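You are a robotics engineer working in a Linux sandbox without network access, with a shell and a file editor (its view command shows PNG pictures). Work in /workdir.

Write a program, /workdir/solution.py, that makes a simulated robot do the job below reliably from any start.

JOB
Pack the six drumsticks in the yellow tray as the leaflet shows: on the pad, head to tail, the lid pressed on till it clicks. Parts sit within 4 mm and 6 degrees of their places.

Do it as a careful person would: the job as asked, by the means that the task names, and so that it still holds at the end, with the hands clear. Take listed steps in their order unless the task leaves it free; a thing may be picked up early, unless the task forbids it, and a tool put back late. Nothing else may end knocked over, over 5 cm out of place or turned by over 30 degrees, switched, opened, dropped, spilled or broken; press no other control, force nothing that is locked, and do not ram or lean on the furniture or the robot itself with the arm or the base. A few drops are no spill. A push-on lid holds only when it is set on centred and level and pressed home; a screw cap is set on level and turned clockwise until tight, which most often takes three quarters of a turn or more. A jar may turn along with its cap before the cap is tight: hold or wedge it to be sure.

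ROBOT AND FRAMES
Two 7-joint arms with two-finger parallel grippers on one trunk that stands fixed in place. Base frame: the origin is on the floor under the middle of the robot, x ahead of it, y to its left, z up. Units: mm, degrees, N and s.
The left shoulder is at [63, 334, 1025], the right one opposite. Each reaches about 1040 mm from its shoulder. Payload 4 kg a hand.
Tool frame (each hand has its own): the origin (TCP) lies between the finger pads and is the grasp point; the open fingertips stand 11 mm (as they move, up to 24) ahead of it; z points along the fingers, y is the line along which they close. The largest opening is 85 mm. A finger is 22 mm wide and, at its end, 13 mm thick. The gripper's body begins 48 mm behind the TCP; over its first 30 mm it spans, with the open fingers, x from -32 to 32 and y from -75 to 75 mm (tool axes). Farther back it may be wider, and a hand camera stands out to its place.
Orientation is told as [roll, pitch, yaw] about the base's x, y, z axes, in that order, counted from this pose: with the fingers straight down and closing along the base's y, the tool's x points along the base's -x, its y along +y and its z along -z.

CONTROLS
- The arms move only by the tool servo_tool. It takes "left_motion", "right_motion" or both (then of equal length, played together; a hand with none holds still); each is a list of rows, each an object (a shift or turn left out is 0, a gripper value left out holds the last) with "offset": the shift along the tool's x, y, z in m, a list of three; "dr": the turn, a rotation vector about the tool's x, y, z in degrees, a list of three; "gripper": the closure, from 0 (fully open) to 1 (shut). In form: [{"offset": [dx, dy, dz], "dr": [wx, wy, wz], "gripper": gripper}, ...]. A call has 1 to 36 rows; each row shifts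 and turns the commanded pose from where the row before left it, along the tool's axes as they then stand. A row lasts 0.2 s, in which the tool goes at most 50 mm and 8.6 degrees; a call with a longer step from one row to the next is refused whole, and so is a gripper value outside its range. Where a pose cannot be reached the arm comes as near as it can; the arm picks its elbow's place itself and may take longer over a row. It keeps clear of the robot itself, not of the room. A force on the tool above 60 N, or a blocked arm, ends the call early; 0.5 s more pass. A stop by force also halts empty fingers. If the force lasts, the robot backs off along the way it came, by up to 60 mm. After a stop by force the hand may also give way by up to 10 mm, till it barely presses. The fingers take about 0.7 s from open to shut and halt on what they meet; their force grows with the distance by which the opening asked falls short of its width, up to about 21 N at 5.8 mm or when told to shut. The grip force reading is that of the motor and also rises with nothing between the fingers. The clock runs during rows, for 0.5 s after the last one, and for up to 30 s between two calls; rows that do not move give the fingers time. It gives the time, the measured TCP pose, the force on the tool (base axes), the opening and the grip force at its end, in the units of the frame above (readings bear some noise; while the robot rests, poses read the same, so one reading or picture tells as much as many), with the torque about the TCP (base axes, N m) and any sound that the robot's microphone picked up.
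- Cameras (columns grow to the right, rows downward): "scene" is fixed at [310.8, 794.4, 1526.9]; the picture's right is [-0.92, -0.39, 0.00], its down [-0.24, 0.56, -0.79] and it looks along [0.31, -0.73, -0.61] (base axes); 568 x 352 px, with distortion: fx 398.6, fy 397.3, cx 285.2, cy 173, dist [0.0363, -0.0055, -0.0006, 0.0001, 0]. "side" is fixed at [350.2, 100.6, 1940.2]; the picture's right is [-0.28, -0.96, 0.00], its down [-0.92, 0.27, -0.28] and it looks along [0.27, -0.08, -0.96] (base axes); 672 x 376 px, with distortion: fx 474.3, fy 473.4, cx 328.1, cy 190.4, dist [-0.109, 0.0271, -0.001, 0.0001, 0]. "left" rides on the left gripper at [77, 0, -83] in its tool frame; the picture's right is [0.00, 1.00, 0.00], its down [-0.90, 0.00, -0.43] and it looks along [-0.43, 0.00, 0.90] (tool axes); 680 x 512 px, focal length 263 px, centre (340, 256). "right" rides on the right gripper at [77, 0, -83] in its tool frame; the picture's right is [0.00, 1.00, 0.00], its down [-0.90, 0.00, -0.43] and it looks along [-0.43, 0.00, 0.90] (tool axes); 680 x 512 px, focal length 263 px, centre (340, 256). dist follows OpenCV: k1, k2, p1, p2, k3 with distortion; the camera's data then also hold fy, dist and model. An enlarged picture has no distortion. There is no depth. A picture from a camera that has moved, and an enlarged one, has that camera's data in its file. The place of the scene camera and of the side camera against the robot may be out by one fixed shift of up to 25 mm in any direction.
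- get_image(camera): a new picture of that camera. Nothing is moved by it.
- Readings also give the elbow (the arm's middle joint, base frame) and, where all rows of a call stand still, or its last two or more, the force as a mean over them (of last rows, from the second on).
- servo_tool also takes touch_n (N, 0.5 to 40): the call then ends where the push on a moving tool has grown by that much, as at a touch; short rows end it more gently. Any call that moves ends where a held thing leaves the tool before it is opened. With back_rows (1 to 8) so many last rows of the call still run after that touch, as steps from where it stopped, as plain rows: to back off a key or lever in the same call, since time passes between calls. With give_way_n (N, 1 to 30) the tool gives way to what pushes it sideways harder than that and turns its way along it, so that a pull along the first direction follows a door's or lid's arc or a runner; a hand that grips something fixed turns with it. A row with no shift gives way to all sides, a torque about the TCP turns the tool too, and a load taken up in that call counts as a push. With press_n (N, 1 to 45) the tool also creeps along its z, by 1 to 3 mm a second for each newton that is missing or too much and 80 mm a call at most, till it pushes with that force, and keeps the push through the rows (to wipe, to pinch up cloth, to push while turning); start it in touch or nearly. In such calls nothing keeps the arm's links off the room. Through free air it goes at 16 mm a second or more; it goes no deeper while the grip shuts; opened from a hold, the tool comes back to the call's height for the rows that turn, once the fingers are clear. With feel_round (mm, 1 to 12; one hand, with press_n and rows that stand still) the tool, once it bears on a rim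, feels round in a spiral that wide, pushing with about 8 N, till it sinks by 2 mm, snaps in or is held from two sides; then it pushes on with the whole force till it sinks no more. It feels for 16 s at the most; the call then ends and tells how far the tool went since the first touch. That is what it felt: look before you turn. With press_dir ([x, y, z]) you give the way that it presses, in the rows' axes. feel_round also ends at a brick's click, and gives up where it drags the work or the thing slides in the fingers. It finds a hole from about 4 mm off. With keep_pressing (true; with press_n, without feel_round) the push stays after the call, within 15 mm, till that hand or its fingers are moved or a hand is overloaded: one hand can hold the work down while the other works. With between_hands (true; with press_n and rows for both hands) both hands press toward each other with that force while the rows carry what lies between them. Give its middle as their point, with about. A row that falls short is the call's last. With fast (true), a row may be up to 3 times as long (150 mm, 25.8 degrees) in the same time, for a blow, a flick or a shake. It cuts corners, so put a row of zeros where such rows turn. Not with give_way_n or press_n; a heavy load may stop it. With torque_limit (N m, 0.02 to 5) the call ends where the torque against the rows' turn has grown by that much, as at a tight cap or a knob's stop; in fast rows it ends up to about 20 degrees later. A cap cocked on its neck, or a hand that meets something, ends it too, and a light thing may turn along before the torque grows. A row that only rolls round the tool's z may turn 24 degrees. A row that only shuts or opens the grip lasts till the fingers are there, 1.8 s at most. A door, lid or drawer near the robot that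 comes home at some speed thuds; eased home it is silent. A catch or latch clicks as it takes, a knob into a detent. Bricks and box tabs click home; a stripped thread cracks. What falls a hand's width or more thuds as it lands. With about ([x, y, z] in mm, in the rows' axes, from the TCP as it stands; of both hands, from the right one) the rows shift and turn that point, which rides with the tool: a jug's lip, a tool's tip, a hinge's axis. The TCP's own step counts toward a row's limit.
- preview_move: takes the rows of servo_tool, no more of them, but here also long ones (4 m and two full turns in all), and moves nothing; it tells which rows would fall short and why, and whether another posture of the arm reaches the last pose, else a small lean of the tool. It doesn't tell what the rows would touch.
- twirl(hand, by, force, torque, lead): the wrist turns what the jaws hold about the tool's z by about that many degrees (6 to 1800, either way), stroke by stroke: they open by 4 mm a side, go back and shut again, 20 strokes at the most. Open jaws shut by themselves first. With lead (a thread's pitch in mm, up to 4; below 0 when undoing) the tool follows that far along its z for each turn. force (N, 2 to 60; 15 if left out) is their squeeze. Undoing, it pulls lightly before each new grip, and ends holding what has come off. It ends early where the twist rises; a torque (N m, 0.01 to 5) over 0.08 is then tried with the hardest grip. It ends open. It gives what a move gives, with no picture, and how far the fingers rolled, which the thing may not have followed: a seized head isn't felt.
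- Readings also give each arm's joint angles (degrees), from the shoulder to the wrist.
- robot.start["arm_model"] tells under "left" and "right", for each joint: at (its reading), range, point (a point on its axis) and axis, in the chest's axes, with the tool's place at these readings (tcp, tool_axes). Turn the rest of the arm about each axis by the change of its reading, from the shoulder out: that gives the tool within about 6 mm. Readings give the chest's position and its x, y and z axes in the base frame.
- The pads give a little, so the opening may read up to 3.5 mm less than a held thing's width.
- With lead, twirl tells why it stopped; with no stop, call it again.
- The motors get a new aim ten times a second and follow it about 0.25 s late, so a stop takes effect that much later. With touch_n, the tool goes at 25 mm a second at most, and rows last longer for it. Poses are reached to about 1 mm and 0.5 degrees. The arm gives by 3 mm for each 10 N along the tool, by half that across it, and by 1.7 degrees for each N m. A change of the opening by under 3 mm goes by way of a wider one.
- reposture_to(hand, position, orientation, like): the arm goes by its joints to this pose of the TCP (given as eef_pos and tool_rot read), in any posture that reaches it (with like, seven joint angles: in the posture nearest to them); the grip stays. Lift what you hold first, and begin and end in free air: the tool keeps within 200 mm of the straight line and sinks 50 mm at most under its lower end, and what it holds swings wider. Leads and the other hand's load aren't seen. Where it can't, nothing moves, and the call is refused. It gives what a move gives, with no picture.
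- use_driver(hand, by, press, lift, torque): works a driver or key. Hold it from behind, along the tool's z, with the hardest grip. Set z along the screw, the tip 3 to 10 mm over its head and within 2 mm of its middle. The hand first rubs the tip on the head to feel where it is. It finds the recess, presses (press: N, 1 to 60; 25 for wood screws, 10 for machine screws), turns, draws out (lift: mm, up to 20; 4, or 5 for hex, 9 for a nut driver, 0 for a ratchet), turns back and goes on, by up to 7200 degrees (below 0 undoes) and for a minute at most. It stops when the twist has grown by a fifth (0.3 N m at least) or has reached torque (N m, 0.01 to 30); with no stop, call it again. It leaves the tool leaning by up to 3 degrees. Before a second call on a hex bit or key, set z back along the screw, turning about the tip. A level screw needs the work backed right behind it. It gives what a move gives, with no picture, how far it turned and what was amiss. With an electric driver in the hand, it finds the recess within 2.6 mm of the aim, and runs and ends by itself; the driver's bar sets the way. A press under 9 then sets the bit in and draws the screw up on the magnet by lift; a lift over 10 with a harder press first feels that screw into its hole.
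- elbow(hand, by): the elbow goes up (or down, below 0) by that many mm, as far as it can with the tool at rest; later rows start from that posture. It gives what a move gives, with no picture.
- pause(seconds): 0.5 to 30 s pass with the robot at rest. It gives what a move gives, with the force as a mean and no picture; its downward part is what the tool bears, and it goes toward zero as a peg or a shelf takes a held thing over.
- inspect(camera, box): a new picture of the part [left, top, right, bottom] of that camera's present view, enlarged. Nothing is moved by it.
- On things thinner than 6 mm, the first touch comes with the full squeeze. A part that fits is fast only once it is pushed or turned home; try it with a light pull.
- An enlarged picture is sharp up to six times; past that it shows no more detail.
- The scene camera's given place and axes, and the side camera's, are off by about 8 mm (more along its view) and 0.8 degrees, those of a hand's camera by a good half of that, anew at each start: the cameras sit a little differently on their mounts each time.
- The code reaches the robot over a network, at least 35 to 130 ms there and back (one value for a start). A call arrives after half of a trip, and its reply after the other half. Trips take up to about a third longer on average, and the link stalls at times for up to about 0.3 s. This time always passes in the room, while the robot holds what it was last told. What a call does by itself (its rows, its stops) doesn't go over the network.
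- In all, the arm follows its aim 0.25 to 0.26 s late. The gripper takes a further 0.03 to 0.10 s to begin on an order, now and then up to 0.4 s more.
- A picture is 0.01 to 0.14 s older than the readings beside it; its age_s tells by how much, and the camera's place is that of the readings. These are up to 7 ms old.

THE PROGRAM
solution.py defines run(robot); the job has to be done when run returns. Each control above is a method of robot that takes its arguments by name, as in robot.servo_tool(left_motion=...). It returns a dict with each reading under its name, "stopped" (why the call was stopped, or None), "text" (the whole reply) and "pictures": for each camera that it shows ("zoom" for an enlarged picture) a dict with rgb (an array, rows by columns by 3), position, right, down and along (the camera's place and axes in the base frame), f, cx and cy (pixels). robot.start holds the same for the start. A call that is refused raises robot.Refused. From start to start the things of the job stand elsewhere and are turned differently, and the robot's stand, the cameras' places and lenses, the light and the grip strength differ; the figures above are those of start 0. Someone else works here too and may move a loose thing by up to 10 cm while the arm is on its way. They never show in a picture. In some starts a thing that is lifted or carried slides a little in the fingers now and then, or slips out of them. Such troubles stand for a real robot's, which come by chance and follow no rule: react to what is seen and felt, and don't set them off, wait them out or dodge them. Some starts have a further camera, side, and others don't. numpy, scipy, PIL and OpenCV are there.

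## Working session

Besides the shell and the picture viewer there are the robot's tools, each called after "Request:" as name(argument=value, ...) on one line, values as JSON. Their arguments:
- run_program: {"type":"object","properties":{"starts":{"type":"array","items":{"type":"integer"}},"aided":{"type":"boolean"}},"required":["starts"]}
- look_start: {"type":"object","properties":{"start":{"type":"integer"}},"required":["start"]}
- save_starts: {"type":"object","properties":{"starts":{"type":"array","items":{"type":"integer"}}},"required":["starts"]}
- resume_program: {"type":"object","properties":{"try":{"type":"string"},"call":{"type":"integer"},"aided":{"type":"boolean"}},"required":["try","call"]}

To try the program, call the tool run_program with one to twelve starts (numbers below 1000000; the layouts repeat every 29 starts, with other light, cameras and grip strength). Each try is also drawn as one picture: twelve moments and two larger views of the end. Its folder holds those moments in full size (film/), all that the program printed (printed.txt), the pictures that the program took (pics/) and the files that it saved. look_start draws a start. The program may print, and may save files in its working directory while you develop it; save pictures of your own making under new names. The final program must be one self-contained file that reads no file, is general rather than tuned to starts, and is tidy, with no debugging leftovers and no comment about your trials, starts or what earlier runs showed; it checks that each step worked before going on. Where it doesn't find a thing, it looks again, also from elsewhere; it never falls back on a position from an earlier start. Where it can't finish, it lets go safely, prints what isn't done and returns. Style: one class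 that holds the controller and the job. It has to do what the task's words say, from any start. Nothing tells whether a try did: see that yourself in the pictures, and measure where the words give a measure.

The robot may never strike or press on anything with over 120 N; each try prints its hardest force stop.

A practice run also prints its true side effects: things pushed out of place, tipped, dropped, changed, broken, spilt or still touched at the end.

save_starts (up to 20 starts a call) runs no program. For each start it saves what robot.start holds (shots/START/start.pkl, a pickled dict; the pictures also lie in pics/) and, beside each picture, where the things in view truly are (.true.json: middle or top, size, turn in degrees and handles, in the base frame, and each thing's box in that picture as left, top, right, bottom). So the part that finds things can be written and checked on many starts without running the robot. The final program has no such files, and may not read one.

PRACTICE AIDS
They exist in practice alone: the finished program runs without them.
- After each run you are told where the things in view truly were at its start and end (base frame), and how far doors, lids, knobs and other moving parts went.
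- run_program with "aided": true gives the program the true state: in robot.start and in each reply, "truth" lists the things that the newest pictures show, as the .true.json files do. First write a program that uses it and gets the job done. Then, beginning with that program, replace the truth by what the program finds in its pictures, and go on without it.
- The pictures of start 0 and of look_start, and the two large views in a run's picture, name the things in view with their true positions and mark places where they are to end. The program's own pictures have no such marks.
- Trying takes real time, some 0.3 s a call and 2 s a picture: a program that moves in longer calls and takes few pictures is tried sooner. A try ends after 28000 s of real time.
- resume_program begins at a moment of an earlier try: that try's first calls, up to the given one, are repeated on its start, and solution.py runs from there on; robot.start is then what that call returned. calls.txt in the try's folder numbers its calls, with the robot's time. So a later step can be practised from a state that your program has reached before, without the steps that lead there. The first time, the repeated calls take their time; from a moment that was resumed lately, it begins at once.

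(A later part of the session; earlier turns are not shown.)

```bash
cd /workdir; D=$(ls -d runs/*start0|tail -1); sed 's/J567.*\] *\(stopped\|{\|t \)/\1/; s/\.0\b//g' $D/printed.txt | cut -c1-200
```

```text
== pad left (0, 0, 0)
r [431.4, -380.8, 1049.4] [0.2, 0.2, -60.1] err [ 1.4 -0.8 -0.6] F [-0.4, -0.1, -0.8] w 85.5 0.1 t 2.5
l [553.6, 358.9, 931.8] [-0.3, 0, -88.1] err [-0.4  0.9  0. ] F [0.6, 0, 0.4] w 76.7 0 t 10.1
l [554.1, 357.4, 876.4] [0.4, 0.1, -87.8] err [ 0.1 -0.6 -0.4] F [-0.2, 0.1, 0.5] w 76.7 0.2 t 14.5
l [554.7, 357.5, 876.3] [0.5, 0.1, -87.8] err None F [-0.5, 0.9, 1.9] w 55.9 21.2 t 16.2
l [554.4, 360.7, 931.6] [-0.2, -0.1, -88.1] err [ 0.4  2.7 -0.2] F [-0.5, -0.2, 0.4] w 55.9 21.1 t 18
l [618.3, 24.3, 919.2] [0, 0.1, 142.3] err [ 1.3 -1.7  1.4] F [0.2, 0.2, -0.6] w 55.9 21 t 22.4
       yellow meat tray [-0.  0. 15.] 0 0 [840, 870]
       white soaker pad [ 2.8 -0.3 62. ] -180 0 [900, 904]
l [616.3, 26, 868.5] [0.1, 0, 142.1] err [-0.7  0.   0.2] F [0, 0, -0.1] w 55.9 20.9 t 26
       yellow meat tray [-0.  0. 15.] 0 0 [840, 870]
       white soaker pad [-0.  0. 11.] -180 0 [850, 853]
l [616.3, 26, 868.6] [0.1, 0, 142.1] err None F [0, -0.6, -0.1] w 63.2 0.1 t 27.3
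[]
l [617.6, 26.4, 919] [0, 0.1, 142.1] err [0.6 0.4 1.2] F [-0.7, -1.3, 0.2] w 63.2 0 t 29
       yellow meat tray [-0.  0. 15.] 0 0 [840, 870]
       white soaker pad [-0.  0.  5.] -180 0 [844, 847]
== leg0 right (0, 0, 0)
l [429.1, 381.6, 1050.4] [-0.2, 0.1, 142] err [-0.9  1.6  0.4] F [0.2, 0.5, -0.5] w 63.2 0 t 32.3
r [540.6, -289, 932.9] [-0.4, 0.3, -12.2] err [-3.1 -0.4 -1.8] F [-0.1, -0.1, 0.8] w 66.6 0 t 34.5
r [543.4, -288.9, 879.3] [-0.1, 0.1, -12.2] err [-0.3 -0.3 -0.4] F [-0.3, 0.2, 0] w 65.9 0.1 t 37.4
r [543.2, -288.6, 879.5] [-0.1, 0.1, -12.2] err None F [-0.5, -0.9, 0.9] w 45.6 20.4 t 38.9
r [545.6, -288.9, 934.4] [0, 0, -11.8] err [ 1.9 -0.3 -0.3] F [-0.1, 0.4, -0.9] w 45.6 20.5 t 40.7
r [522.9, 57.4, 936.9] [-0.1, -0.1, 52.4] err [-1.7  1.1 -0.8] F [0.6, 0, -0.8] w 45.6 20.4 t 49.9
       yellow meat tray [-0.  0. 15.] 0 0 [840, 870]
       white soaker pad [-0.  0.  5.] -180 0 [844, 847]
       chicken drumstick [-94.2  -1.3  79. ] 91 1 [901, 938]
r [525.1, 56.9, 893.7] [0.2, 0.4, 51.9] err [ 0.5  0.6 -0.5] F [-0.3, -0.5, -1.2] w 45.6 20.4 t 54.9
       yellow meat tray [-0.  0. 15.] 0 0 [840, 870]
       white soaker pad [-0.  0.  5.] -180 0 [844, 847]
       chicken drumstick [-91.4  -1.6  36. ] 91 1 [857, 895]
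r [525, 56.8, 893.5] [0.2, 0.4, 51.9] err None F [-0.7, 0.1, -0.2] w 51.2 0 t 56.1
[]
r [525.3, 55, 937.4] [-0.1, -0.2, 52] err [ 0.7 -1.3 -0.3] F [-0.4, 0.9, 0.2] w 51.2 0 t 57.6
       yellow meat tray [-0.  0. 15.] 0 0 [840, 870]
       white soaker pad [-0.  0.  5.] -180 0 [844, 847]
       chicken drumstick [-91.6  -3.   25. ] 91 0 [847, 883]
== leg2 right (0, 0, 0)
r [608.3, -381.7, 935.3] [-0.2, -0.3, 176.2] err [-0.6  2.5  0.6] F [0.2, 0, -0.2] w 65.2 0.1 t 62
r [608.5, -384.3, 879.2] [0.1, 0.3, 176.1] err [-0.4 -0.1 -0.5] F [0.3, -0.1, 0.3] w 65.2 0.2 t 63.9
r [608.5, -384.3, 879.3] [0.1, 0.3, 175.9] err None F [1, -0.1, 0.1] w 45.4 20.5 t 65.7
r [607.2, -386.1, 934.4] [-0.1, -0.3, 175.8] err [-1.7 -1.9 -0.3] F [0.1, -0.6, -0.2] w 45.4 20 t 67.4
r [582.9, 12.6, 940.9] [0, -0.1, 52.3] err [0.6 1.3 3.2] F [-0.6, 0.9, 0] w 45.4 20.3 t 71.6
       yellow meat tray [-0.  0. 15.] 0 0 [840, 870]
       white soaker pad [-0.  0.  5.] -180 0 [844, 847]
       chicken drumstick [-91.6  -3.   25. ] 91 0 [847, 883]
       chicken drumstick [-19.4  -1.2  84. ] 90 0 [906, 943]
r [582.6, 11, 883.1] [-0.1, -0.3, 51.9] err [ 0.3 -0.3 -0.6] F [-1.1, 0.1, -0.3] w 45.4 20.2 t 77
       yellow meat tray [-0.  0. 15.] 0 0 [840, 870]
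       white soaker pad [-0.  0.  5.] -180 0 [844, 847]
       chicken drumstick [-91.6  -3.   25. ] 91 0 [847, 883]
       chicken drumstick [-18.8  -2.   27. ] 90 1 [848, 885]
r [582.5, 11.3, 883.3] [-0.1, -0.3, 52.3] err None F [0.4, -0.4, 0.5] w 52.4 0 t 78.1
[]
r [582, 12.1, 939.2] [-0.1, -0.1, 51.9] err [-0.3  0.8  1.5] F [0.4, -0.3, 0.6] w 52.4 0 t 79.7
       yellow meat tray [-0.  0. 15.] 0 0 [840, 870]
       white soaker pad [-0.  0.  5.] -180 0 [844, 847]
       chicken drumstick [-91.6  -3.   25. ] 91 0 [847, 883]
       chicken drumstick [-18.1  -2.8  25. ] 90 0 [847, 883]
== leg4 right (180, 0, 0)
r [545.9, -210.5, 933] [0.1, 0, -173] err [ 0.7  0.3 -1.7] F [-0.7, 0.4, 1.1] w 66.4 0 t 84.3
r [545.5, -210.6, 880.2] [-0.4, -0.2, -172.7] err [0.3 0.2 0.5] F [0.2, 0.3, -0.3] w 66.4 0 t 87.1
r [545.6, -210.6, 880.3] [-0.3, -0.2, -172.7] err None F [-0.1, -0.7, 0.4] w 45.6 20.9 t 88.8
r [545.6, -210.1, 934.3] [0, 0.2, -173.2] err [ 0.4  0.7 -0.4] F [0, -0.3, -0.2] w 45.6 20.9 t 90.7
r [639.8, -34.8, 937.1] [0.3, 0.1, -127.9] err [-0.1 -1.  -0.6] F [0.4, -0.2, -1.3] w 45.6 20.2 t 93.2
       yellow meat tray [-0.  0. 15.] 0 0 [840, 870]
       white soaker pad [-0.  0.  5.] -180 0 [844, 847]
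       chicken drumstick [55.9 -3.3 79. ] 89 0 [901, 937]
       chicken drumstick [-91.6  -3.   25. ] 91 0 [847, 883]
       chicken drumstick [-18.1  -2.8  25. ] 90 0 [847, 883]
r [640.4, -33.5, 883.4] [0.3, -0.1, -127.9] err [ 0.5  0.3 -0.3] F [-0.8, 0.1, -0.5] w 45.6 20.9 t 96.8
       yellow meat tray [-0.  0. 15.] 0 0 [840, 870]
       white soaker pad [-0.  0.  5.] -180 0 [844, 847]
       chicken drumstick [56.  -1.9 25. ] 89 0 [847, 884]
       chicken drumstick [-91.6  -3.   25. ] 91 0 [847, 883]
       chicken drumstick [-18.1  -2.8  25. ] 90 0 [847, 883]
r [640.8, -33.7, 884.1] [0.3, -0.1, -127.9] err None F [-0.5, 0.4, 0.4] w 51.4 0 t 97.9
[]
r [639.9, -33.2, 938] [-0.1, 0, -128.2] err [-0.   0.6  0.3] F [0.4, -0.9, 0.9] w 51.4 0.1 t 99.5
       yellow meat tray [-0.  0. 15.] 0 0 [840, 870]
       white soaker pad [-0.  0.  5.] -180 0 [844, 847]
       chicken drumstick [56.  -1.9 25. ] 89 0 [847, 883]
       chicken drumstick [-91.6  -3.   25. ] 91 0 [847, 883]
       chicken drumstick [-18.1  -2.8  25. ] 90 0 [847, 883]
== leg1 right (180, 0, 0)
r [677.6, -301.6, 936.3] [-0.1, 0, -171.1] err [0.2 0.2 1.6] F [0.8, -0.2, 0.3] w 65.8 0.1 t 102.1
r [677.4, -302, 879.2] [0.1, 0, -171.1] err [ 0.  -0.2 -0.5] F [0.5, -0.4, 0.3] w 65.8 0.1 t 104
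r [677.1, -301.9, 879.4] [0, 0, -170.8] err None F [-0.4, -0.3, -0.4] w 45.1 20.5 t 105.8
r [676.7, -301.4, 935.2] [0, 0, -170.8] err [-0.7  0.4  0.5] F [-0.1, 1.4, 0.5] w 45.1 20.4 t 107.5
r [595.2, 86.5, 935.5] [0, 0.2, 51.9] err [ 1.1  0.7 -2.2] F [0.2, -0.7, -0.7] w 45.1 20.1 t 112.9
       yellow meat tray [-0.  0. 15.] 0 0 [840, 870]
       white soaker pad [-0.  0.  5.] -180 0 [844, 847]
       chicken drumstick [56.  -1.9 25. ] 89 0 [847, 883]
       chicken drumstick [-91.6  -3.   25. ] 91 0 [847, 883]
       chicken drumstick [-18.1  -2.8  25. ] 90 0 [847, 883]
       chicken drumstick [-54.5   3.1  78. ] -90 0 [900, 936]
r [594.5, 85.6, 890.7] [0.2, -0.4, 51.9] err [ 0.4 -0.2  0. ] F [-0.9, 0, -0.4] w 45.1 20.2 t 116.3
       yellow meat tray [-0.  0. 15.] 0 0 [840, 870]
       white soaker pad [-0.  0.  5.] -180 0 [844, 847]
       chicken drumstick [56.  -1.9 25. ] 89 0 [847, 883]
       chicken drumstick [-91.6  -3.   25. ] 91 0 [847, 883]
       chicken drumstick [-18.1  -2.8  25. ] 90 0 [847, 883]
       chicken drumstick [-54.6   1.7  33. ] -90 1 [854, 892]
r [594.6, 85.6, 890.9] [0.2, -0.4, 51.9] err None F [0.7, -1.2, 0.1] w 51.2 0.1 t 117.4
[]
r [594.5, 86.6, 938.5] [-0.1, 0.2, 51.9] err [0.4 0.8 0.8] F [-1, -0.7, 0.7] w 51.2 0 t 119.1
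       yellow meat tray [-0.  0. 15.] 0 0 [840, 870]
       white soaker pad [-0.  0.  5.] -180 0 [844, 847]
       chicken drumstick [56.  -1.9 25. ] 89 0 [847, 883]
       chicken drumstick [-91.6  -3.   25. ] 91 0 [847, 883]
       chicken drumstick [-18.1  -2.8  25. ] 90 0 [847, 883]
       chicken drumstick [-54.5   3.1  25. ] -90 0 [847, 883]
== leg3 right (180, -5, 0)
r [679.3, -381.8, 934.8] [0, -4.9, 174.3] err [ 1.2 -1.   0. ] F [0.2, 0.2, 0.1] w 65.1 0 t 123.4
r [678.1, -380.7, 880] [-0.1, -5.1, 174.2] err [0.  0.1 0.2] F [0.4, -0.1, 0.5] w 65.1 0 t 126.2
r [678.1, -380.8, 880] [-0.1, -5.1, 174.2] err None F [-0.4, -0.5, 0.6] w 45.4 20.3 t 127.9
r [677.9, -378.8, 934.6] [-0.1, -5, 173.7] err [-0.2  2.  -0.2] F [0, -0.2, -1.3] w 45.4 21 t 129.7
r [649.3, 39.2, 934.5] [0, -4.9, 52.1] err [-2.5 -1.6 -3.3] F [0, 0.5, -0.5] w 45.4 21.1 t 133.8
       yellow meat tray [-0.  0. 15.] 0 0 [840, 870]
       white soaker pad [-0.  0.  5.] -180 0 [844, 847]
       chicken drumstick [56.  -1.9 25. ] 89 0 [847, 883]
       chicken drumstick [-91.6  -3.   25. ] 91 0 [847, 883]
       chicken drumstick [-18.1  -2.8  25. ] 90 0 [847, 883]
       chicken drumstick [-54.5   3.1  25. ] -90 0 [847, 883]
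       chicken drumstick [17.  -0.7 77. ] -90 0 [899, 935]
r [651.5, 40.9, 891] [-0.1, -5.1, 52.2] err [-0.3  0.1  0.2] F [-0.3, 0.9, -0.8] w 45.4 20.6 t 138.1
       yellow meat tray [-0.  0. 15.] 0 0 [840, 870]
       white soaker pad [-0.  0.  5.] -180 0 [844, 847]
       chicken drumstick [56.  -1.9 25. ] 89 0 [847, 883]
       chicken drumstick [-91.6  -3.   25. ] 91 0 [847, 883]
       chicken drumstick [-18.1  -2.8  25. ] 90 0 [847, 883]
       chicken drumstick [-54.5   3.1  25. ] -90 0 [847, 883]
       chicken drumstick [18.1  2.8 33. ] -90 0 [855, 891]
r [651.8, 40, 890.9] [-0.1, -5.1, 52.2] err None F [-0.4, 0, 0] w 51.7 0 t 139.4
[]
r [651.4, 40.4, 939.5] [-0.1, -5.2, 51.8] err [-0.4 -0.4  1.7] F [0, -0.2, 0.6] w 52 0 t 141.1
       yellow meat tray [-0.  0. 15.] 0 0 [840, 870]
       white soaker pad [-0.  0.  5.] -180 0 [844, 847]
       chicken drumstick [56.  -1.9 25. ] 89 0 [847, 883]
       chicken drumstick [-91.6  -3.   25. ] 91 0 [847, 883]
       chicken drumstick [-18.1  -2.8  25. ] 90 0 [847, 883]
       chicken drumstick [-54.5   3.1  25. ] -90 0 [847, 883]
       chicken drumstick [18.9  3.4 25. ] -90 0 [847, 883]
== leg5 right (0, -10, 0)
r [743.7, -203.4, 934] [0.2, 9.7, -173.9] err [ 2.7  2.3 -1. ] F [0, -1.3, 0.5] w 66 0.2 t 145.6
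r [741, -206.1, 879.5] [0, 9.9, -174] err [ 0.  -0.4 -0.5] F [-0.1, -0.4, -1.1] w 66 0.2 t 147.9
r [740.8, -205.9, 879.3] [0, 9.9, -174] err None F [-0.2, -0.7, 0.2] w 45.4 20.7 t 149.8
r [738.9, -205.3, 936.9] [0, 9.9, -174] err [-2.1  0.4  1.9] F [1.1, -0.5, -0.4] w 45.4 20.4 t 151.5
r [712.1, -4.3, 936.3] [0.3, 10.2, -128.2] err [ 2.6 -0.1 -1.7] F [0.3, 0.1, -0.2] w 45.4 19.7 t 154
       yellow meat tray [-0.  0. 15.] 0 0 [840, 870]
       white soaker pad [-0.  0.  5.] -180 0 [844, 847]
       chicken drumstick [56.  -1.9 25. ] 89 0 [847, 883]
       chicken drumstick [-91.6  -3.   25. ] 91 0 [847, 883]
       chicken drumstick [-18.1  -2.8  25. ] 90 0 [847, 883]
       chicken drumstick [93.8  3.4 79. ] -90 1 [900, 938]
       chicken drumstick [-54.5   3.1  25. ] -90 0 [847, 883]
       chicken drumstick [18.9  3.4 25. ] -90 0 [847, 883]
r [709.1, -4.1, 894.1] [0, 9.9, -127.7] err [-0.4  0.1 -0.4] F [0.5, -0.4, -0.7] w 45.4 20.6 t 160.6
       yellow meat tray [-2.  1. 15.] 0 0 [840, 870]
       white soaker pad [-1.4  0.2  5. ] -180 0 [844, 847]
       chicken drumstick [54.  -0.9 25. ] 90 0 [847, 883]
       chicken drumstick [-93.   -2.8  25. ] 91 0 [847, 883]
       chicken drumstick [-20.2  -1.8  25. ] 91 0 [847, 883]
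       chicken drumstick [91.4  1.6 37. ] -90 1 [858, 895]
       chicken drumstick [-56.7   2.7  25. ] -90 0 [847, 883]
       chicken drumstick [16.9  4.3 25. ] -90 0 [847, 883]
r [709.2, -4.3, 894.1] [0, 9.9, -127.7] err None F [-0.2, 0.2, -0.2] w 51.6 0 t 161.7
[]
r [707.9, -3.1, 937.5] [0, 9.9, -128.3] err [-1.6  1.1 -0.5] F [0.4, 0.1, -0.1] w 51.6 0 t 163.1
       yellow meat tray [-2.  1. 15.] 0 0 [840, 870]
       white soaker pad [-1.4  0.2  5. ] -180 0 [844, 847]
       chicken drumstick [54.  -0.9 25. ] 90 0 [847, 883]
       chicken drumstick [-93.   -2.8  25. ] 91 0 [847, 883]
       chicken drumstick [-20.2  -1.8  25. ] 91 0 [847, 883]
       chicken drumstick [90.9  3.8 25. ] -90 0 [847, 883]
       chicken drumstick [-56.7   2.7  25. ] -90 0 [847, 883]
       chicken drumstick [16.9  4.3 25. ] -90 0 [847, 883]
== lid left (0, 0, 0)
r [431.8, -381.7, 1049.5] [-0.1, 0.4, -128] err [ 1.8 -1.7 -0.5] F [-0.1, 0.2, 0.3] w 51.6 0.1 t 167
l [690, 361.8, 957.1] [-0.1, 0.1, -87.8] err [ 1.  -1.2  0.9] F [0, 0.4, 0.7] w 69.9 0.1 t 171.2
l [688.8, 362.4, 901.6] [0, 0.1, -88] err [-0.2 -0.6  0.4] F [-0.3, 0, 0] w 69.9 0.1 t 175.6
l [688.7, 362.5, 901.8] [0, 0.1, -88] err None F [0.4, 0.2, -0.6] w 46 20.5 t 177.4
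l [688.2, 362.8, 956.3] [0, 0.1, -88] err [-0.8 -0.2  0.1] F [0.3, -0.6, -1.5] w 46 20.9 t 179.2
l [617.6, 26.7, 977.5] [0.4, -0.2, 141.9] err [0.6 0.7 1.3] F [-0.2, 0, -0.5] w 46 20.4 t 183.5
       yellow meat tray [-2.  1. 15.] 0 0 [840, 870]
       white soaker pad [-1.4  0.2  5. ] -180 0 [844, 847]
       chicken drumstick [54.  -0.9 25. ] 90 0 [847, 883]
       chicken drumstick [-93.   -2.8  25. ] 91 0 [847, 883]
       chicken drumstick [-20.2  -1.8  25. ] 91 0 [847, 883]
       chicken drumstick [90.9  3.8 25. ] -90 0 [847, 883]
       chicken drumstick [-56.7   2.7  25. ] -90 0 [847, 883]
       chicken drumstick [16.9  4.3 25. ] -90 0 [847, 883]
       clear pack lid [  0.8   0.6 104. ] -180 1 [919, 968]
l [617, 26.6, 933.8] [0, 0.1, 142] err [ 0.   0.6 -0.4] F [0.3, 0.2, -0.2] w 46 20.6 t 188.8
l [616.3, 26.7, 921.9] [0, 0.1, 142] err [-0.7  0.7 12.7] F [-0.2, 0.3, 0.8] w 46 21.1 stopped in row 17 (left hand): the force on the tool changed by as much as was asked; the commanded pose now lies
time: 193
left_eef_pos: [616.3, 26.7, 921.9]
left_tool_rot: [0, 0.1, 142]
left_ft_force: [-0.2, 0.3, 0.8]
left_torque: [0.01, -0.01, 0.01]
left_gripper_width: 46
left_grip_force: 21.1
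left_joint angles: [37.2, 51.2, 22.8, 51.4, -17.8, 80.1, 18.7]
left_elbow: [328.6, 133.5, 1285.4]
right_eef_
       yellow meat tray [-1.4  0.2 15. ] 0 0 [840, 870]
       white soaker pad [-1.4  0.2  5. ] -180 0 [844, 847]
       chicken drumstick [54.  -0.9 25. ] 90 0 [847, 883]
       chicken drumstick [-93.   -2.8  25. ] 91 0 [847, 883]
       chicken drumstick [-19.6  -2.6  25. ] 91 0 [847, 883]
       chicken drumstick [91.6  3.  25. ] -90 0 [847, 883]
       chicken drumstick [-55.9   3.3  25. ] -90 0 [847, 883]
       chicken drumstick [16.9  4.3 25. ] -90 0 [847, 883]
       clear pack lid [-1.4  0.2 48. ] -180 0 [864, 911]
l [616.6, 26.3, 921.8] [-0.1, 0.1, 142] err [ 0.3 -0.4  1.9] F [-2.2, 1.6, 3.7] w 46 20.9 t 194.1
[]
l [616.6, 26, 921.9] [-0.1, 0.1, 142] err [ 0.  -0.3  2.1] F [-3, 2.8, 4.4] w 46 20.9 t 195.2
[]
l [616.8, 25.9, 921.8] [0, 0.1, 142] err [ 0.2 -0.1  1.9] F [-2.5, 1.2, 8] w 46 20.6 t 196.2
[]
l [616.8, 25.8, 921.7] [-0.1, 0.2, 142] err [ 0.  -0.1  1.9] F [-1.4, 2.4, 10.4] w 46 20.9 t 197.2
[]
l [616.8, 25.6, 921.7] [-0.1, 0.3, 142] err [ 0.  -0.2  2. ] F [-1.1, 1, 10.9] w 46 20.6 t 198.2
[]
l [616.7, 25.5, 921.6] [-0.1, 0.6, 142] err [-0.1 -0.1  1.9] F [-0.1, 1.1, 14.2] w 46 20 t 199.2
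[]
       yellow meat tray [-0.  0. 15.] 0 0 [840, 870]
       white soaker pad [-0.  0.  5.] -180 0 [844, 847]
       chicken drumstick [55.4 -1.1 25. ] 90 0 [847, 883]
       chicken drumstick [-91.6  -3.   25. ] 91 0 [847, 883]
       chicken drumstick [-18.1  -2.8  25. ] 91 0 [847, 883]
       chicken drumstick [93.   2.8 25. ] -90 0 [847, 883]
       chicken drumstick [-55.3   2.5  25. ] -90 0 [847, 883]
       chicken drumstick [18.3  4.2 25. ] -90 0 [847, 883]
       clear pack lid [ 0.6 -0.8 47. ] -180 0 [864, 911]
l [616.8, 25.6, 921.8] [-0.1, 0.6, 142] err None F [0.5, -0.1, 0.3] w 60 0 t 201.2
[]
l [616.8, 24.3, 963.8] [-0.4, -0.6, 142] err [ -0.2  -1.7 -12.4] F [1, 0.4, -0.2] w 60 0.1 t 202.9
       yellow meat tray [-0.  0. 15.] 0 0 [840, 870]
       white soaker pad [-0.  0.  5.] -180 0 [844, 847]
       chicken drumstick [55.4 -1.1 25. ] 90 0 [847, 883]
       chicken drumstick [-91.6  -3.   25. ] 91 0 [847, 883]
       chicken drumstick [-18.1  -2.8  25. ] 91 0 [847, 883]
       chicken drumstick [93.   2.8 25. ] -90 0 [847, 883]
       chicken drumstick [-54.5   3.1  25. ] -90 0 [847, 883]
       chicken drumstick [18.3  4.2 25. ] -90 0 [847, 883]
       clear pack lid [ 0.6 -0.8 48. ] -180 0 [864, 911]
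real 433.3549134731293
```

```bash
cd /workdir; ls; ls dev runs; wc -l dev/*.py; cat dev/base.py
```

```text
dev
pics
runs
shots
solution.py
start0
view
dev:
aided.py
base.py
cal.py
cal0.pkl
leaf.py
mont.py
reachstat.py
shape.py
t1.py
truth.py

runs:
003_start0
004_start0
005_start0
006_start0
007_start0
008_start0
008_start4
   66 dev/aided.py
   86 dev/base.py
   50 dev/cal.py
   35 dev/leaf.py
   14 dev/mont.py
   24 dev/reachstat.py
   55 dev/shape.py
   10 dev/t1.py
    7 dev/truth.py
  347 total
import numpy as np, cv2, pickle, time
from scipy.spatial.transform import Rotation as Rot
DOWN = np.diag([-1.0, 1.0, -1.0])
inv = np.linalg.inv
def frame(p=(0, 0, 0), R=None):
    T = np.eye(4); T[:3, 3] = p
    if R is not None: T[:3, :3] = R
    return T
def turn(v): return Rot.from_rotvec(np.asarray(v, float), degrees=True).as_matrix()
def flat(x, y, z, yaw): return frame((x, y, z), turn((0, 0, yaw)))
def wrap(a): return (a + 180) % 360 - 180
def axes(yaw, lean=(0, 0)): return turn((lean[0], lean[1], 0)) @ turn((0, 0, yaw)) @ DOWN
def yaw_and_lean(R):
    side = np.cross([0, 0, -1.0], R[:, 2])
    lean = side * np.degrees(np.arctan2(np.linalg.norm(side), -R[2, 2])) / max(np.linalg.norm(side), 1e-12)
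    M = turn(-lean) @ R @ DOWN
    return np.degrees(np.arctan2(M[1, 0], M[0, 0])), lean[:2]
def pitched(yaw, pitch): return turn((0,0,yaw)) @ turn((0,pitch,0)) @ DOWN
def raised(T, dz): return frame((0,0,dz)) @ T
def tip(w): return np.sqrt(57.1**2 - (w/2-5)**2) - 32
class B:
    def __init__(s, robot):
        s.r = robot; s.st = robot.start; s.shots = []
        s.S = {'left': np.array([60, 330, 1025.]), 'right': np.array([60, -330, 1025.])}
        s.truth = robot.start.get('truth')
    def tool(s, h): return frame(s.st[h+'_eef_pos'], Rot.from_euler('xyz', s.st[h+'_tool_rot'], degrees=True).as_matrix() @ DOWN)
    def posture(s, h, T):
        z = T[:3, 2]; d = T[:3, 3] - 309.5*z - s.S[h]; n = np.linalg.norm(d); u = d/n
        up = np.array([0, 0, 1.0]) - u[2]*u; up /= np.linalg.norm(up)
        c = min((n*n + 314.3**2 - 420.8**2)/(2*n*314.3), 1)
        fore = c*u - np.sqrt(1-c*c)*up
        hinge = np.cross(fore, z)
        j7 = np.degrees(np.arctan2(hinge @ T[:3, 0], -hinge @ T[:3, 1]))
        return n, np.degrees(np.arccos(fore @ z)), j7 * (-1 if h == 'left' else 1), np.degrees(np.arctan2(u[1], u[0]))
    def reach(s, h, T):
        n, j6, j7, _ = s.posture(h, T)
        return n < 727 and 35 < j6 < 113 and abs(j7) < 168
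    def path(s, h, A, Bp, step=40, j7=None):
        ya, la = yaw_and_lean(A[:3, :3]); yb, lb = yaw_and_lean(Bp[:3, :3])
        pa, pb = s.posture(h, A), s.posture(h, Bp)
        j7 = s.st[h+'_joint angles'][6]
        want = (pb[3]-pa[3]) + (pb[2]-j7) * (-1 if h == 'left' else 1)
        dy = want + wrap(yb - ya - want)
        if abs(wrap(yb-ya)) < 10 and np.linalg.norm(A[:3,3]-Bp[:3,3]) < 150: dy = wrap(yb-ya)
        n = int(np.ceil(max(1e-3, np.linalg.norm(Bp[:3, 3]-A[:3, 3])/step, np.hypot(dy, np.linalg.norm(lb-la))/8.0)))
        w = np.ones(n) if n < 3 else np.r_[0.5, np.ones(n-1), 0.5]
        return [frame(A[:3, 3] + t*(Bp[:3, 3]-A[:3, 3]), axes(ya + t*dy, la + t*(lb-la))) for t in np.cumsum(w)/w.sum()]
    def go(s, h, T, g=None, step=40, quiet=False, **kw):
        A = s.tool(h); rows = []
        for P in s.path(h, A, T, step):
            D = inv(A) @ P; A = P
            rows.append({'offset': (D[:3, 3]/1000).tolist(), 'dr': Rot.from_matrix(D[:3, :3]).as_rotvec(degrees=True).tolist()})
            if g is not None: rows[-1]['gripper'] = g
        while rows:
            s.st = s.r.servo_tool(**{h+'_motion': rows[:36]}, **kw); rows = rows[36:]
            if s.st['stopped']: break
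        if not quiet: s.say(h, T)
        return s.st
    def fine(s, h, T):
        for i in range(4):
            s.go(h, T, quiet=True)
            if np.linalg.norm(s.tool(h)[:3,3]-T[:3,3]) < 0.8: break
        s.say(h, T)
    def say(s, h, T=None):
        t = s.st
        print(h[0], t[h+'_eef_pos'], t[h+'_tool_rot'], 'err', None if T is None else np.round(s.tool(h)[:3,3]-T[:3,3],1), 'F', t[h+'_ft_force'], 'w', t[h+'_gripper_width'], t[h+'_grip_force'], 'J567', t[h+'_joint angles'][4:], np.round(s.posture(h, s.tool(h))[:3]), t['stopped'] or '', {k: v for k, v in t.items() if 'sound' in k or 'hear' in k} or '', 't', t['time'])
    def grip(s, h, w, n=1):
        s.st = s.r.servo_tool(**{h+'_motion': [{'gripper': float(np.clip((85.3-w)/84.7, 0, 1))}]*n}); s.say(h); return s.st
    def pic(s, h, P=None, k=1, tag=''):
        if P is None: o = s.r.get_image(camera=h)
        else:
            C = s.tool(h) @ CAM; d = (inv(C) @ np.r_[P, 1])[:3]
            u = np.array([340, 256]) + 262.6*d[:2]/d[2]; w = np.array([340, 256])/k
            u = np.clip(u, w, np.array([680, 512]) - w)
            o = s.r.inspect(camera=h, box=[int(round(v)) for v in (*(u-w), *(u+w))])
        p = dict(list(o['pictures'].values())[0]); p.update(tool=s.tool(h), hand=h, tag=tag, truth=o.get('truth'), width=s.st[h+'_gripper_width'])
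        s.truth = o.get('truth')
        s.shots.append(p); return p
    def things(s, n): return [t for t in s.truth if t['name'] == n]
    def save(s): pickle.dump(s.shots, open('shots.pkl', 'wb'))
_a = np.radians(25.47)
CAM = frame((77, 0, -83), np.array([[0, 1, 0], [-np.cos(_a), 0, -np.sin(_a)], [-np.sin(_a), 0, np.cos(_a)]]).T)
def view(b, h, P, yaw, pitch, dist, ahead=10):
    """tool pose whose camera sees P at dist, `ahead` degrees from the tool's z toward the fingers"""
    R = pitched(yaw, pitch); a = np.radians(ahead)
    return frame(np.array(P) - R @ (CAM[:3, 3] + dist*np.array([-np.sin(a), 0, np.cos(a)])), R)
```

```bash
cd /workdir; cat dev/aided.py; head -c 3000 runs/008_start4/printed.txt; ls runs/008_start4 runs/008_start4/film
```

```text
HAND_PTS = np.array([(x,y,z) for x,ys,z in ((98,(-22,22),-70),(98,(-22,22),-105),(60,(-22,22),-60),(32,(-75,75),-48),(-32,(-75,75),-48),(80,(-48,48),-170),(-45,(0,),-170)) for y in ys], float)
def clear(T, xl):
    P = HAND_PTS @ T[:3,:3].T + T[:3,3]
    return (P[:,0] < xl + (P[:,2]-840)*0.5 - 10).all() and (P[:,2] > 885).all()
def grasp(flip, pitch, roll, contact, width, bite):
    R = axes(flip, (roll, -pitch))
    low = np.sign(R[2,0]) * min(abs(pitch)/3, 6)
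    return frame(np.array(contact) - R[:,2]*(tip(width)-bite) + R[:,0]*low, R)
def plan(b, A, goals, contact, width, bite, xl, lift=55):
    best = None
    for h in ('left','right'):
        for flip in (0,180):
            for pitch in range(-35,36,5):
                for roll in (0,-5,5,-10,10):
                    cost = abs(pitch)+3*abs(roll)+0.1*flip/180
                    if best and cost >= best[0]: continue
                    G = grasp(flip,pitch,roll,contact,width,bite)
                    if not all(b.reach(h,raised(A@G,d)) and clear(raised(A@G,d),xl) for d in (0,lift)): continue
                    for Bp in goals:
                        if all(b.reach(h,raised(Bp@G,d)) and clear(raised(Bp@G,d),xl) for d in (0,lift)):
                            best = (cost,h,G,Bp,(flip,pitch,roll)); break
    return best
def tp(t): return flat(t['centre'][0],t['centre'][1],t['foot_top_z'][0],t['yaw'])
def park(b,h):
    s = 1 if h=='left' else -1
    T = b.tool(h); yaw,_ = yaw_and_lean(T[:3,:3])
    P = frame((430,s*380,1050), axes(yaw))
    if not b.reach(h,P): P = frame((430,s*380,1050), axes(s*60))
    if np.linalg.norm(P[:3,3]-T[:3,3])>30: b.go(h,P)
def report(b, tray):
    for t in b.truth:
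        if t['name'] in ('chicken drumstick','white soaker pad','clear pack lid','yellow meat tray'):
            q = inv(tray) @ np.r_[t['centre'],1]
            if abs(q[0])<130 and abs(q[1])<80: print('      ', t['name'], np.round(q[:3],1), round(wrap(t['yaw']-yaw_and_lean(tray[:3,:3]@DOWN)[0])), t['tilt'], t['foot_top_z'])
def run(robot):
    b = B(robot); t0 = time.time(); xl = 785
    tray = tp(b.things('yellow meat tray')[0]); legs = [tp(t) for t in b.things('chicken drumstick')]
    pad = tp(b.things('white soaker pad')[0]); lid = tp(b.things('clear pack lid')[0])
    def carry(name, A, pl, width, opening, drop, rel):
        cost,h,G,Bp,info = pl; print('==',name,h,info)
        park(b,'left' if h=='right' else 'right')
        b.go(h, raised(A@G,55), g=(85.3-opening)/84.7); b.pic(h,tag=name+' hover')
        b.go(h, raised(A@G,10), quiet=True); b.fine(h, A@G); b.grip(h,0); b.pic(h,tag=name+' gripped')
        b.go(h, raised(A@G,55), step=15); b.pic(h,tag=name+' lifted')
        b.go(h, raised(Bp@G,55), step=30); b.pic(h,tag=name+' over'); report(b,tray)
        b.go(h, raised(Bp@G,drop+8), step=10, quiet=True)
        if name=='lid':
            b.fine(h, raised(Bp@G,drop+5)); b.pic(h,tag=name+' low')
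            b.go(h, raised(Bp@G,-12), step=1, touch_n=4); print(b.st['text'][:300]); b.pic(h,tag=name+' touch'); report(b,tray)
            for i in range(6):
                b.go(h, raised(b.tool(h),-2), step=1)
                print([l for l in b.st['text'].split('\n') if not l.startswith(('left','right','chest','time'))])
                if b.st[h+'_ft_force'][2]>35: break
            b.pic(h,tag=name+' pressed'); report(b,tray)
        else:
            b.fine(h, raised(Bp@G,drop)); b.pic(h,tag=name+' low'); report(b,tray)
        b.grip(h,width+rel); print([l for l in b.st['text'].split('\n') if not l.startswith(('left','right','chest','time'))])
        b.go(h, raised(Bp@G,55), step=15); b.pic(h,tag=name+' placed'); report(b,tray); b.save()
    carry('pad', pad, plan(b,pad,[tray@flat(0,0,4,y) for y in (0,180)],(0,0,1.5),56,3,xl),56,76,5.5,7)
    for k in (0,2,4,1,3,5):
        goal = tray @ flat((k-2.5)*36.6, -2 if k%2==0 else 2, 7, 90 if k%2==0 else -90)
        pls = [(plan(b,A,[goal],(-31,0,17.5),46,4,xl),j) for j,A in enumerate(legs)]
        pl,j = min([p for p in pls if p[0]], key=lambda p:p[0][0])
        carry('leg%d'%k, legs.pop(j), pl, 46, 66, {0:11.5,2:1,4:1,1:8,3:8,5:11.5}[k], 6)
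    carry('lid', lid, plan(b,lid,[tray@flat(0,0,24,y) for y in (0,180)],(0,0,40),46,5,xl,45),46,70,8,14)
    print('real',time.time()-t0)
== pad left (0, 0, 0)
r [429.7, -379.5, 1050.4] [0.0, 0.0, -60.3] err [-0.3  0.5  0.4] F [-0.4, -0.5, 1.4] w 85.1 0.2 J567 [22.1, 79.5, 103.7] [501.  75. 127.]   t 2.4
l [552.5, 311.3, 931.6] [-0.1, -0.2, -88.0] err [-0.5 -1.7 -0.2] F [-0.3, 0.5, 0.6] w 76.6 0.1 J567 [-14.5, 63.9, -81.5] [539.  62. -94.]   t 10.0
l [552.5, 313.1, 876.2] [-0.3, -0.1, -87.8] err [-0.5  0.1 -0.6] F [0.3, 0.3, -1.1] w 76.6 0.0 J567 [-16.6, 56.1, -79.9] [520.  54. -94.]   t 12.6
l [552.8, 312.3, 876.3] [-0.3, -0.1, -87.8] err None F [-0.7, -0.1, 0.5] w 56.0 30.5 J567 [-16.5, 56.2, -80.0] [520.  54. -94.]   t 14.3
l [553.4, 313.0, 926.5] [0.3, 0.1, -88.1] err [ 0.4  0.  -5.3] F [-0.3, -0.2, 0.2] w 0.1 19.2 J567 [-14.5, 62.6, -81.4] [535.  61. -94.] stopped in row 5 (left hand): the held thing left the tool; the commanded pose is now the measured one  t 16.0
l [571.5, -16.3, 917.3] [0.0, 0.0, -90.8] err [-1.5  0.7 -0.5] F [0.0, 0.0, -0.1] w 0.1 22.9 J567 [-16.8, 76.7, -113.7] [ 650.   75. -123.]   t 19.3
       yellow meat tray [ 0. -0. 15.] 0 0 [840.0, 870.0]
l [573.0, -16.3, 868.1] [-0.2, 0.2, -90.8] err [ 0.   0.7 -0.2] F [0.2, 0.0, -0.8] w 0.1 23.8 J567 [-17.5, 70.9, -112.8] [ 639.   69. -123.]   t 22.0
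       yellow meat tray [ 0. -0. 15.] 0 0 [840.0, 870.0]
l [573.0, -16.2, 868.3] [-0.2, 0.2, -90.8] err None F [-0.9, 0.6, -0.4] w 62.7 0.1 J567 [-17.5, 70.9, -112.9] [ 639.   69. -123.]   t 23.4
[]
l [573.6, -17.4, 919.1] [0.2, 0.0, -91.1] err [ 0.6 -0.4  1.3] F [0.1, 0.4, 0.9] w 62.7 0.1 J567 [-16.6, 77.2, -113.5] [ 652.   76. -123.]   t 25.0
       yellow meat tray [ 0. -0. 15.] 0 0 [840.0, 870.0]
== leg0 right (0, 0, 0)
l [428.9, 381.6, 1049.9] [0.1, -0.1, -91.1] err [-1.1  1.6 -0.1] F [0.3, 1.2, -0.1] w 62.7 0.1 J567 [-5.3, 75.3, -74.5] [500.  75. -81.]   t 28.6
r [542.7, -288.2, 933.5] [0.2, 0.1, -12.0] err [-1.   0.4 -1.2] F [0.3, 0.4, -0.4] w 66.3 0.1 J567 [43.9, 75.6, 127.0] [531.  62. 163.]   t 30.9
r [543.5, -288.8, 879.0] [-0.1, -0.1, -11.7] err [-0.2 -0.2 -0.7] F [0.9, 0.0, -0.5] w 66.4 0.2 J567 [48.7, 69.6, 123.6] [512.  53. 163.]   t 35.2
r [543.4, -288.8, 879.2] [-0.1, -0.1, -11.7] err None F [0.5, 0.0, -0.2] w 45.0 29.6 J567 [48.7, 69.6, 123.6] [512.  53. 163.]   t 36.9
r [544.3, -288.8, 935.3] [-0.1, 0.0, -12.2] err [ 0.6 -0.2  0.6] F [-0.1, 0.8, -0.5] w 45.0 30.1 J567 [44.2, 76.1, 126.8] [534.  62. 163.]   t 38.6
r [540.6, 75.5, 937.6] [0.0, 0.1, -1.1] err [-1.   0.4 -0.1] F [-0.1, 0.9, -1.2] w 45.0 30.1 J567 [47.7, 90.1, 117.0] [667.  81. 139.]   t 42.1
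       yellow meat tray [ 0. -0. 15.] 0 0 [840.0, 870.0]
       chicken drumstick [-92.   -2.6  81. ] 90 1 [902.0, 939.0]
r [541.8, 75.4, 894.5] [-0.3, -0.1, -0.6] err [0.2 0.3 0.3] F [0.0, 0.9, -0.2] w 45.0 30.5 J567 [48.8, 84.9, 115.6] [655.  74. 139.]   t 44.5
       yellow meat tray [ 0. -0. 15.] 0 0 [840.0, 870.0]
       chicken drumstick [-92.   -1.6  37. ] 90 1 [859.0, 896.0]
r [541.8, 75.4, 894.8] [-0.3, -0.1, -0.6] err None F [-0.4, 0.0, 0.1] w 52.3 0.0 J567 [48.7, 85.0, 115.6] [655.  74. runs/008_start4:
calls.txt
film
film.png
pics
printed.txt
shots.pkl
solution.py

runs/008_start4/film:
00_0s.png
01_16s.png
02_34s.png
03_53s.png
04_63s.png
05_80s.png
06_91s.png
07_114s.png
08_127s.png
09_145s.png
10_171s.png
11_180s.png
```

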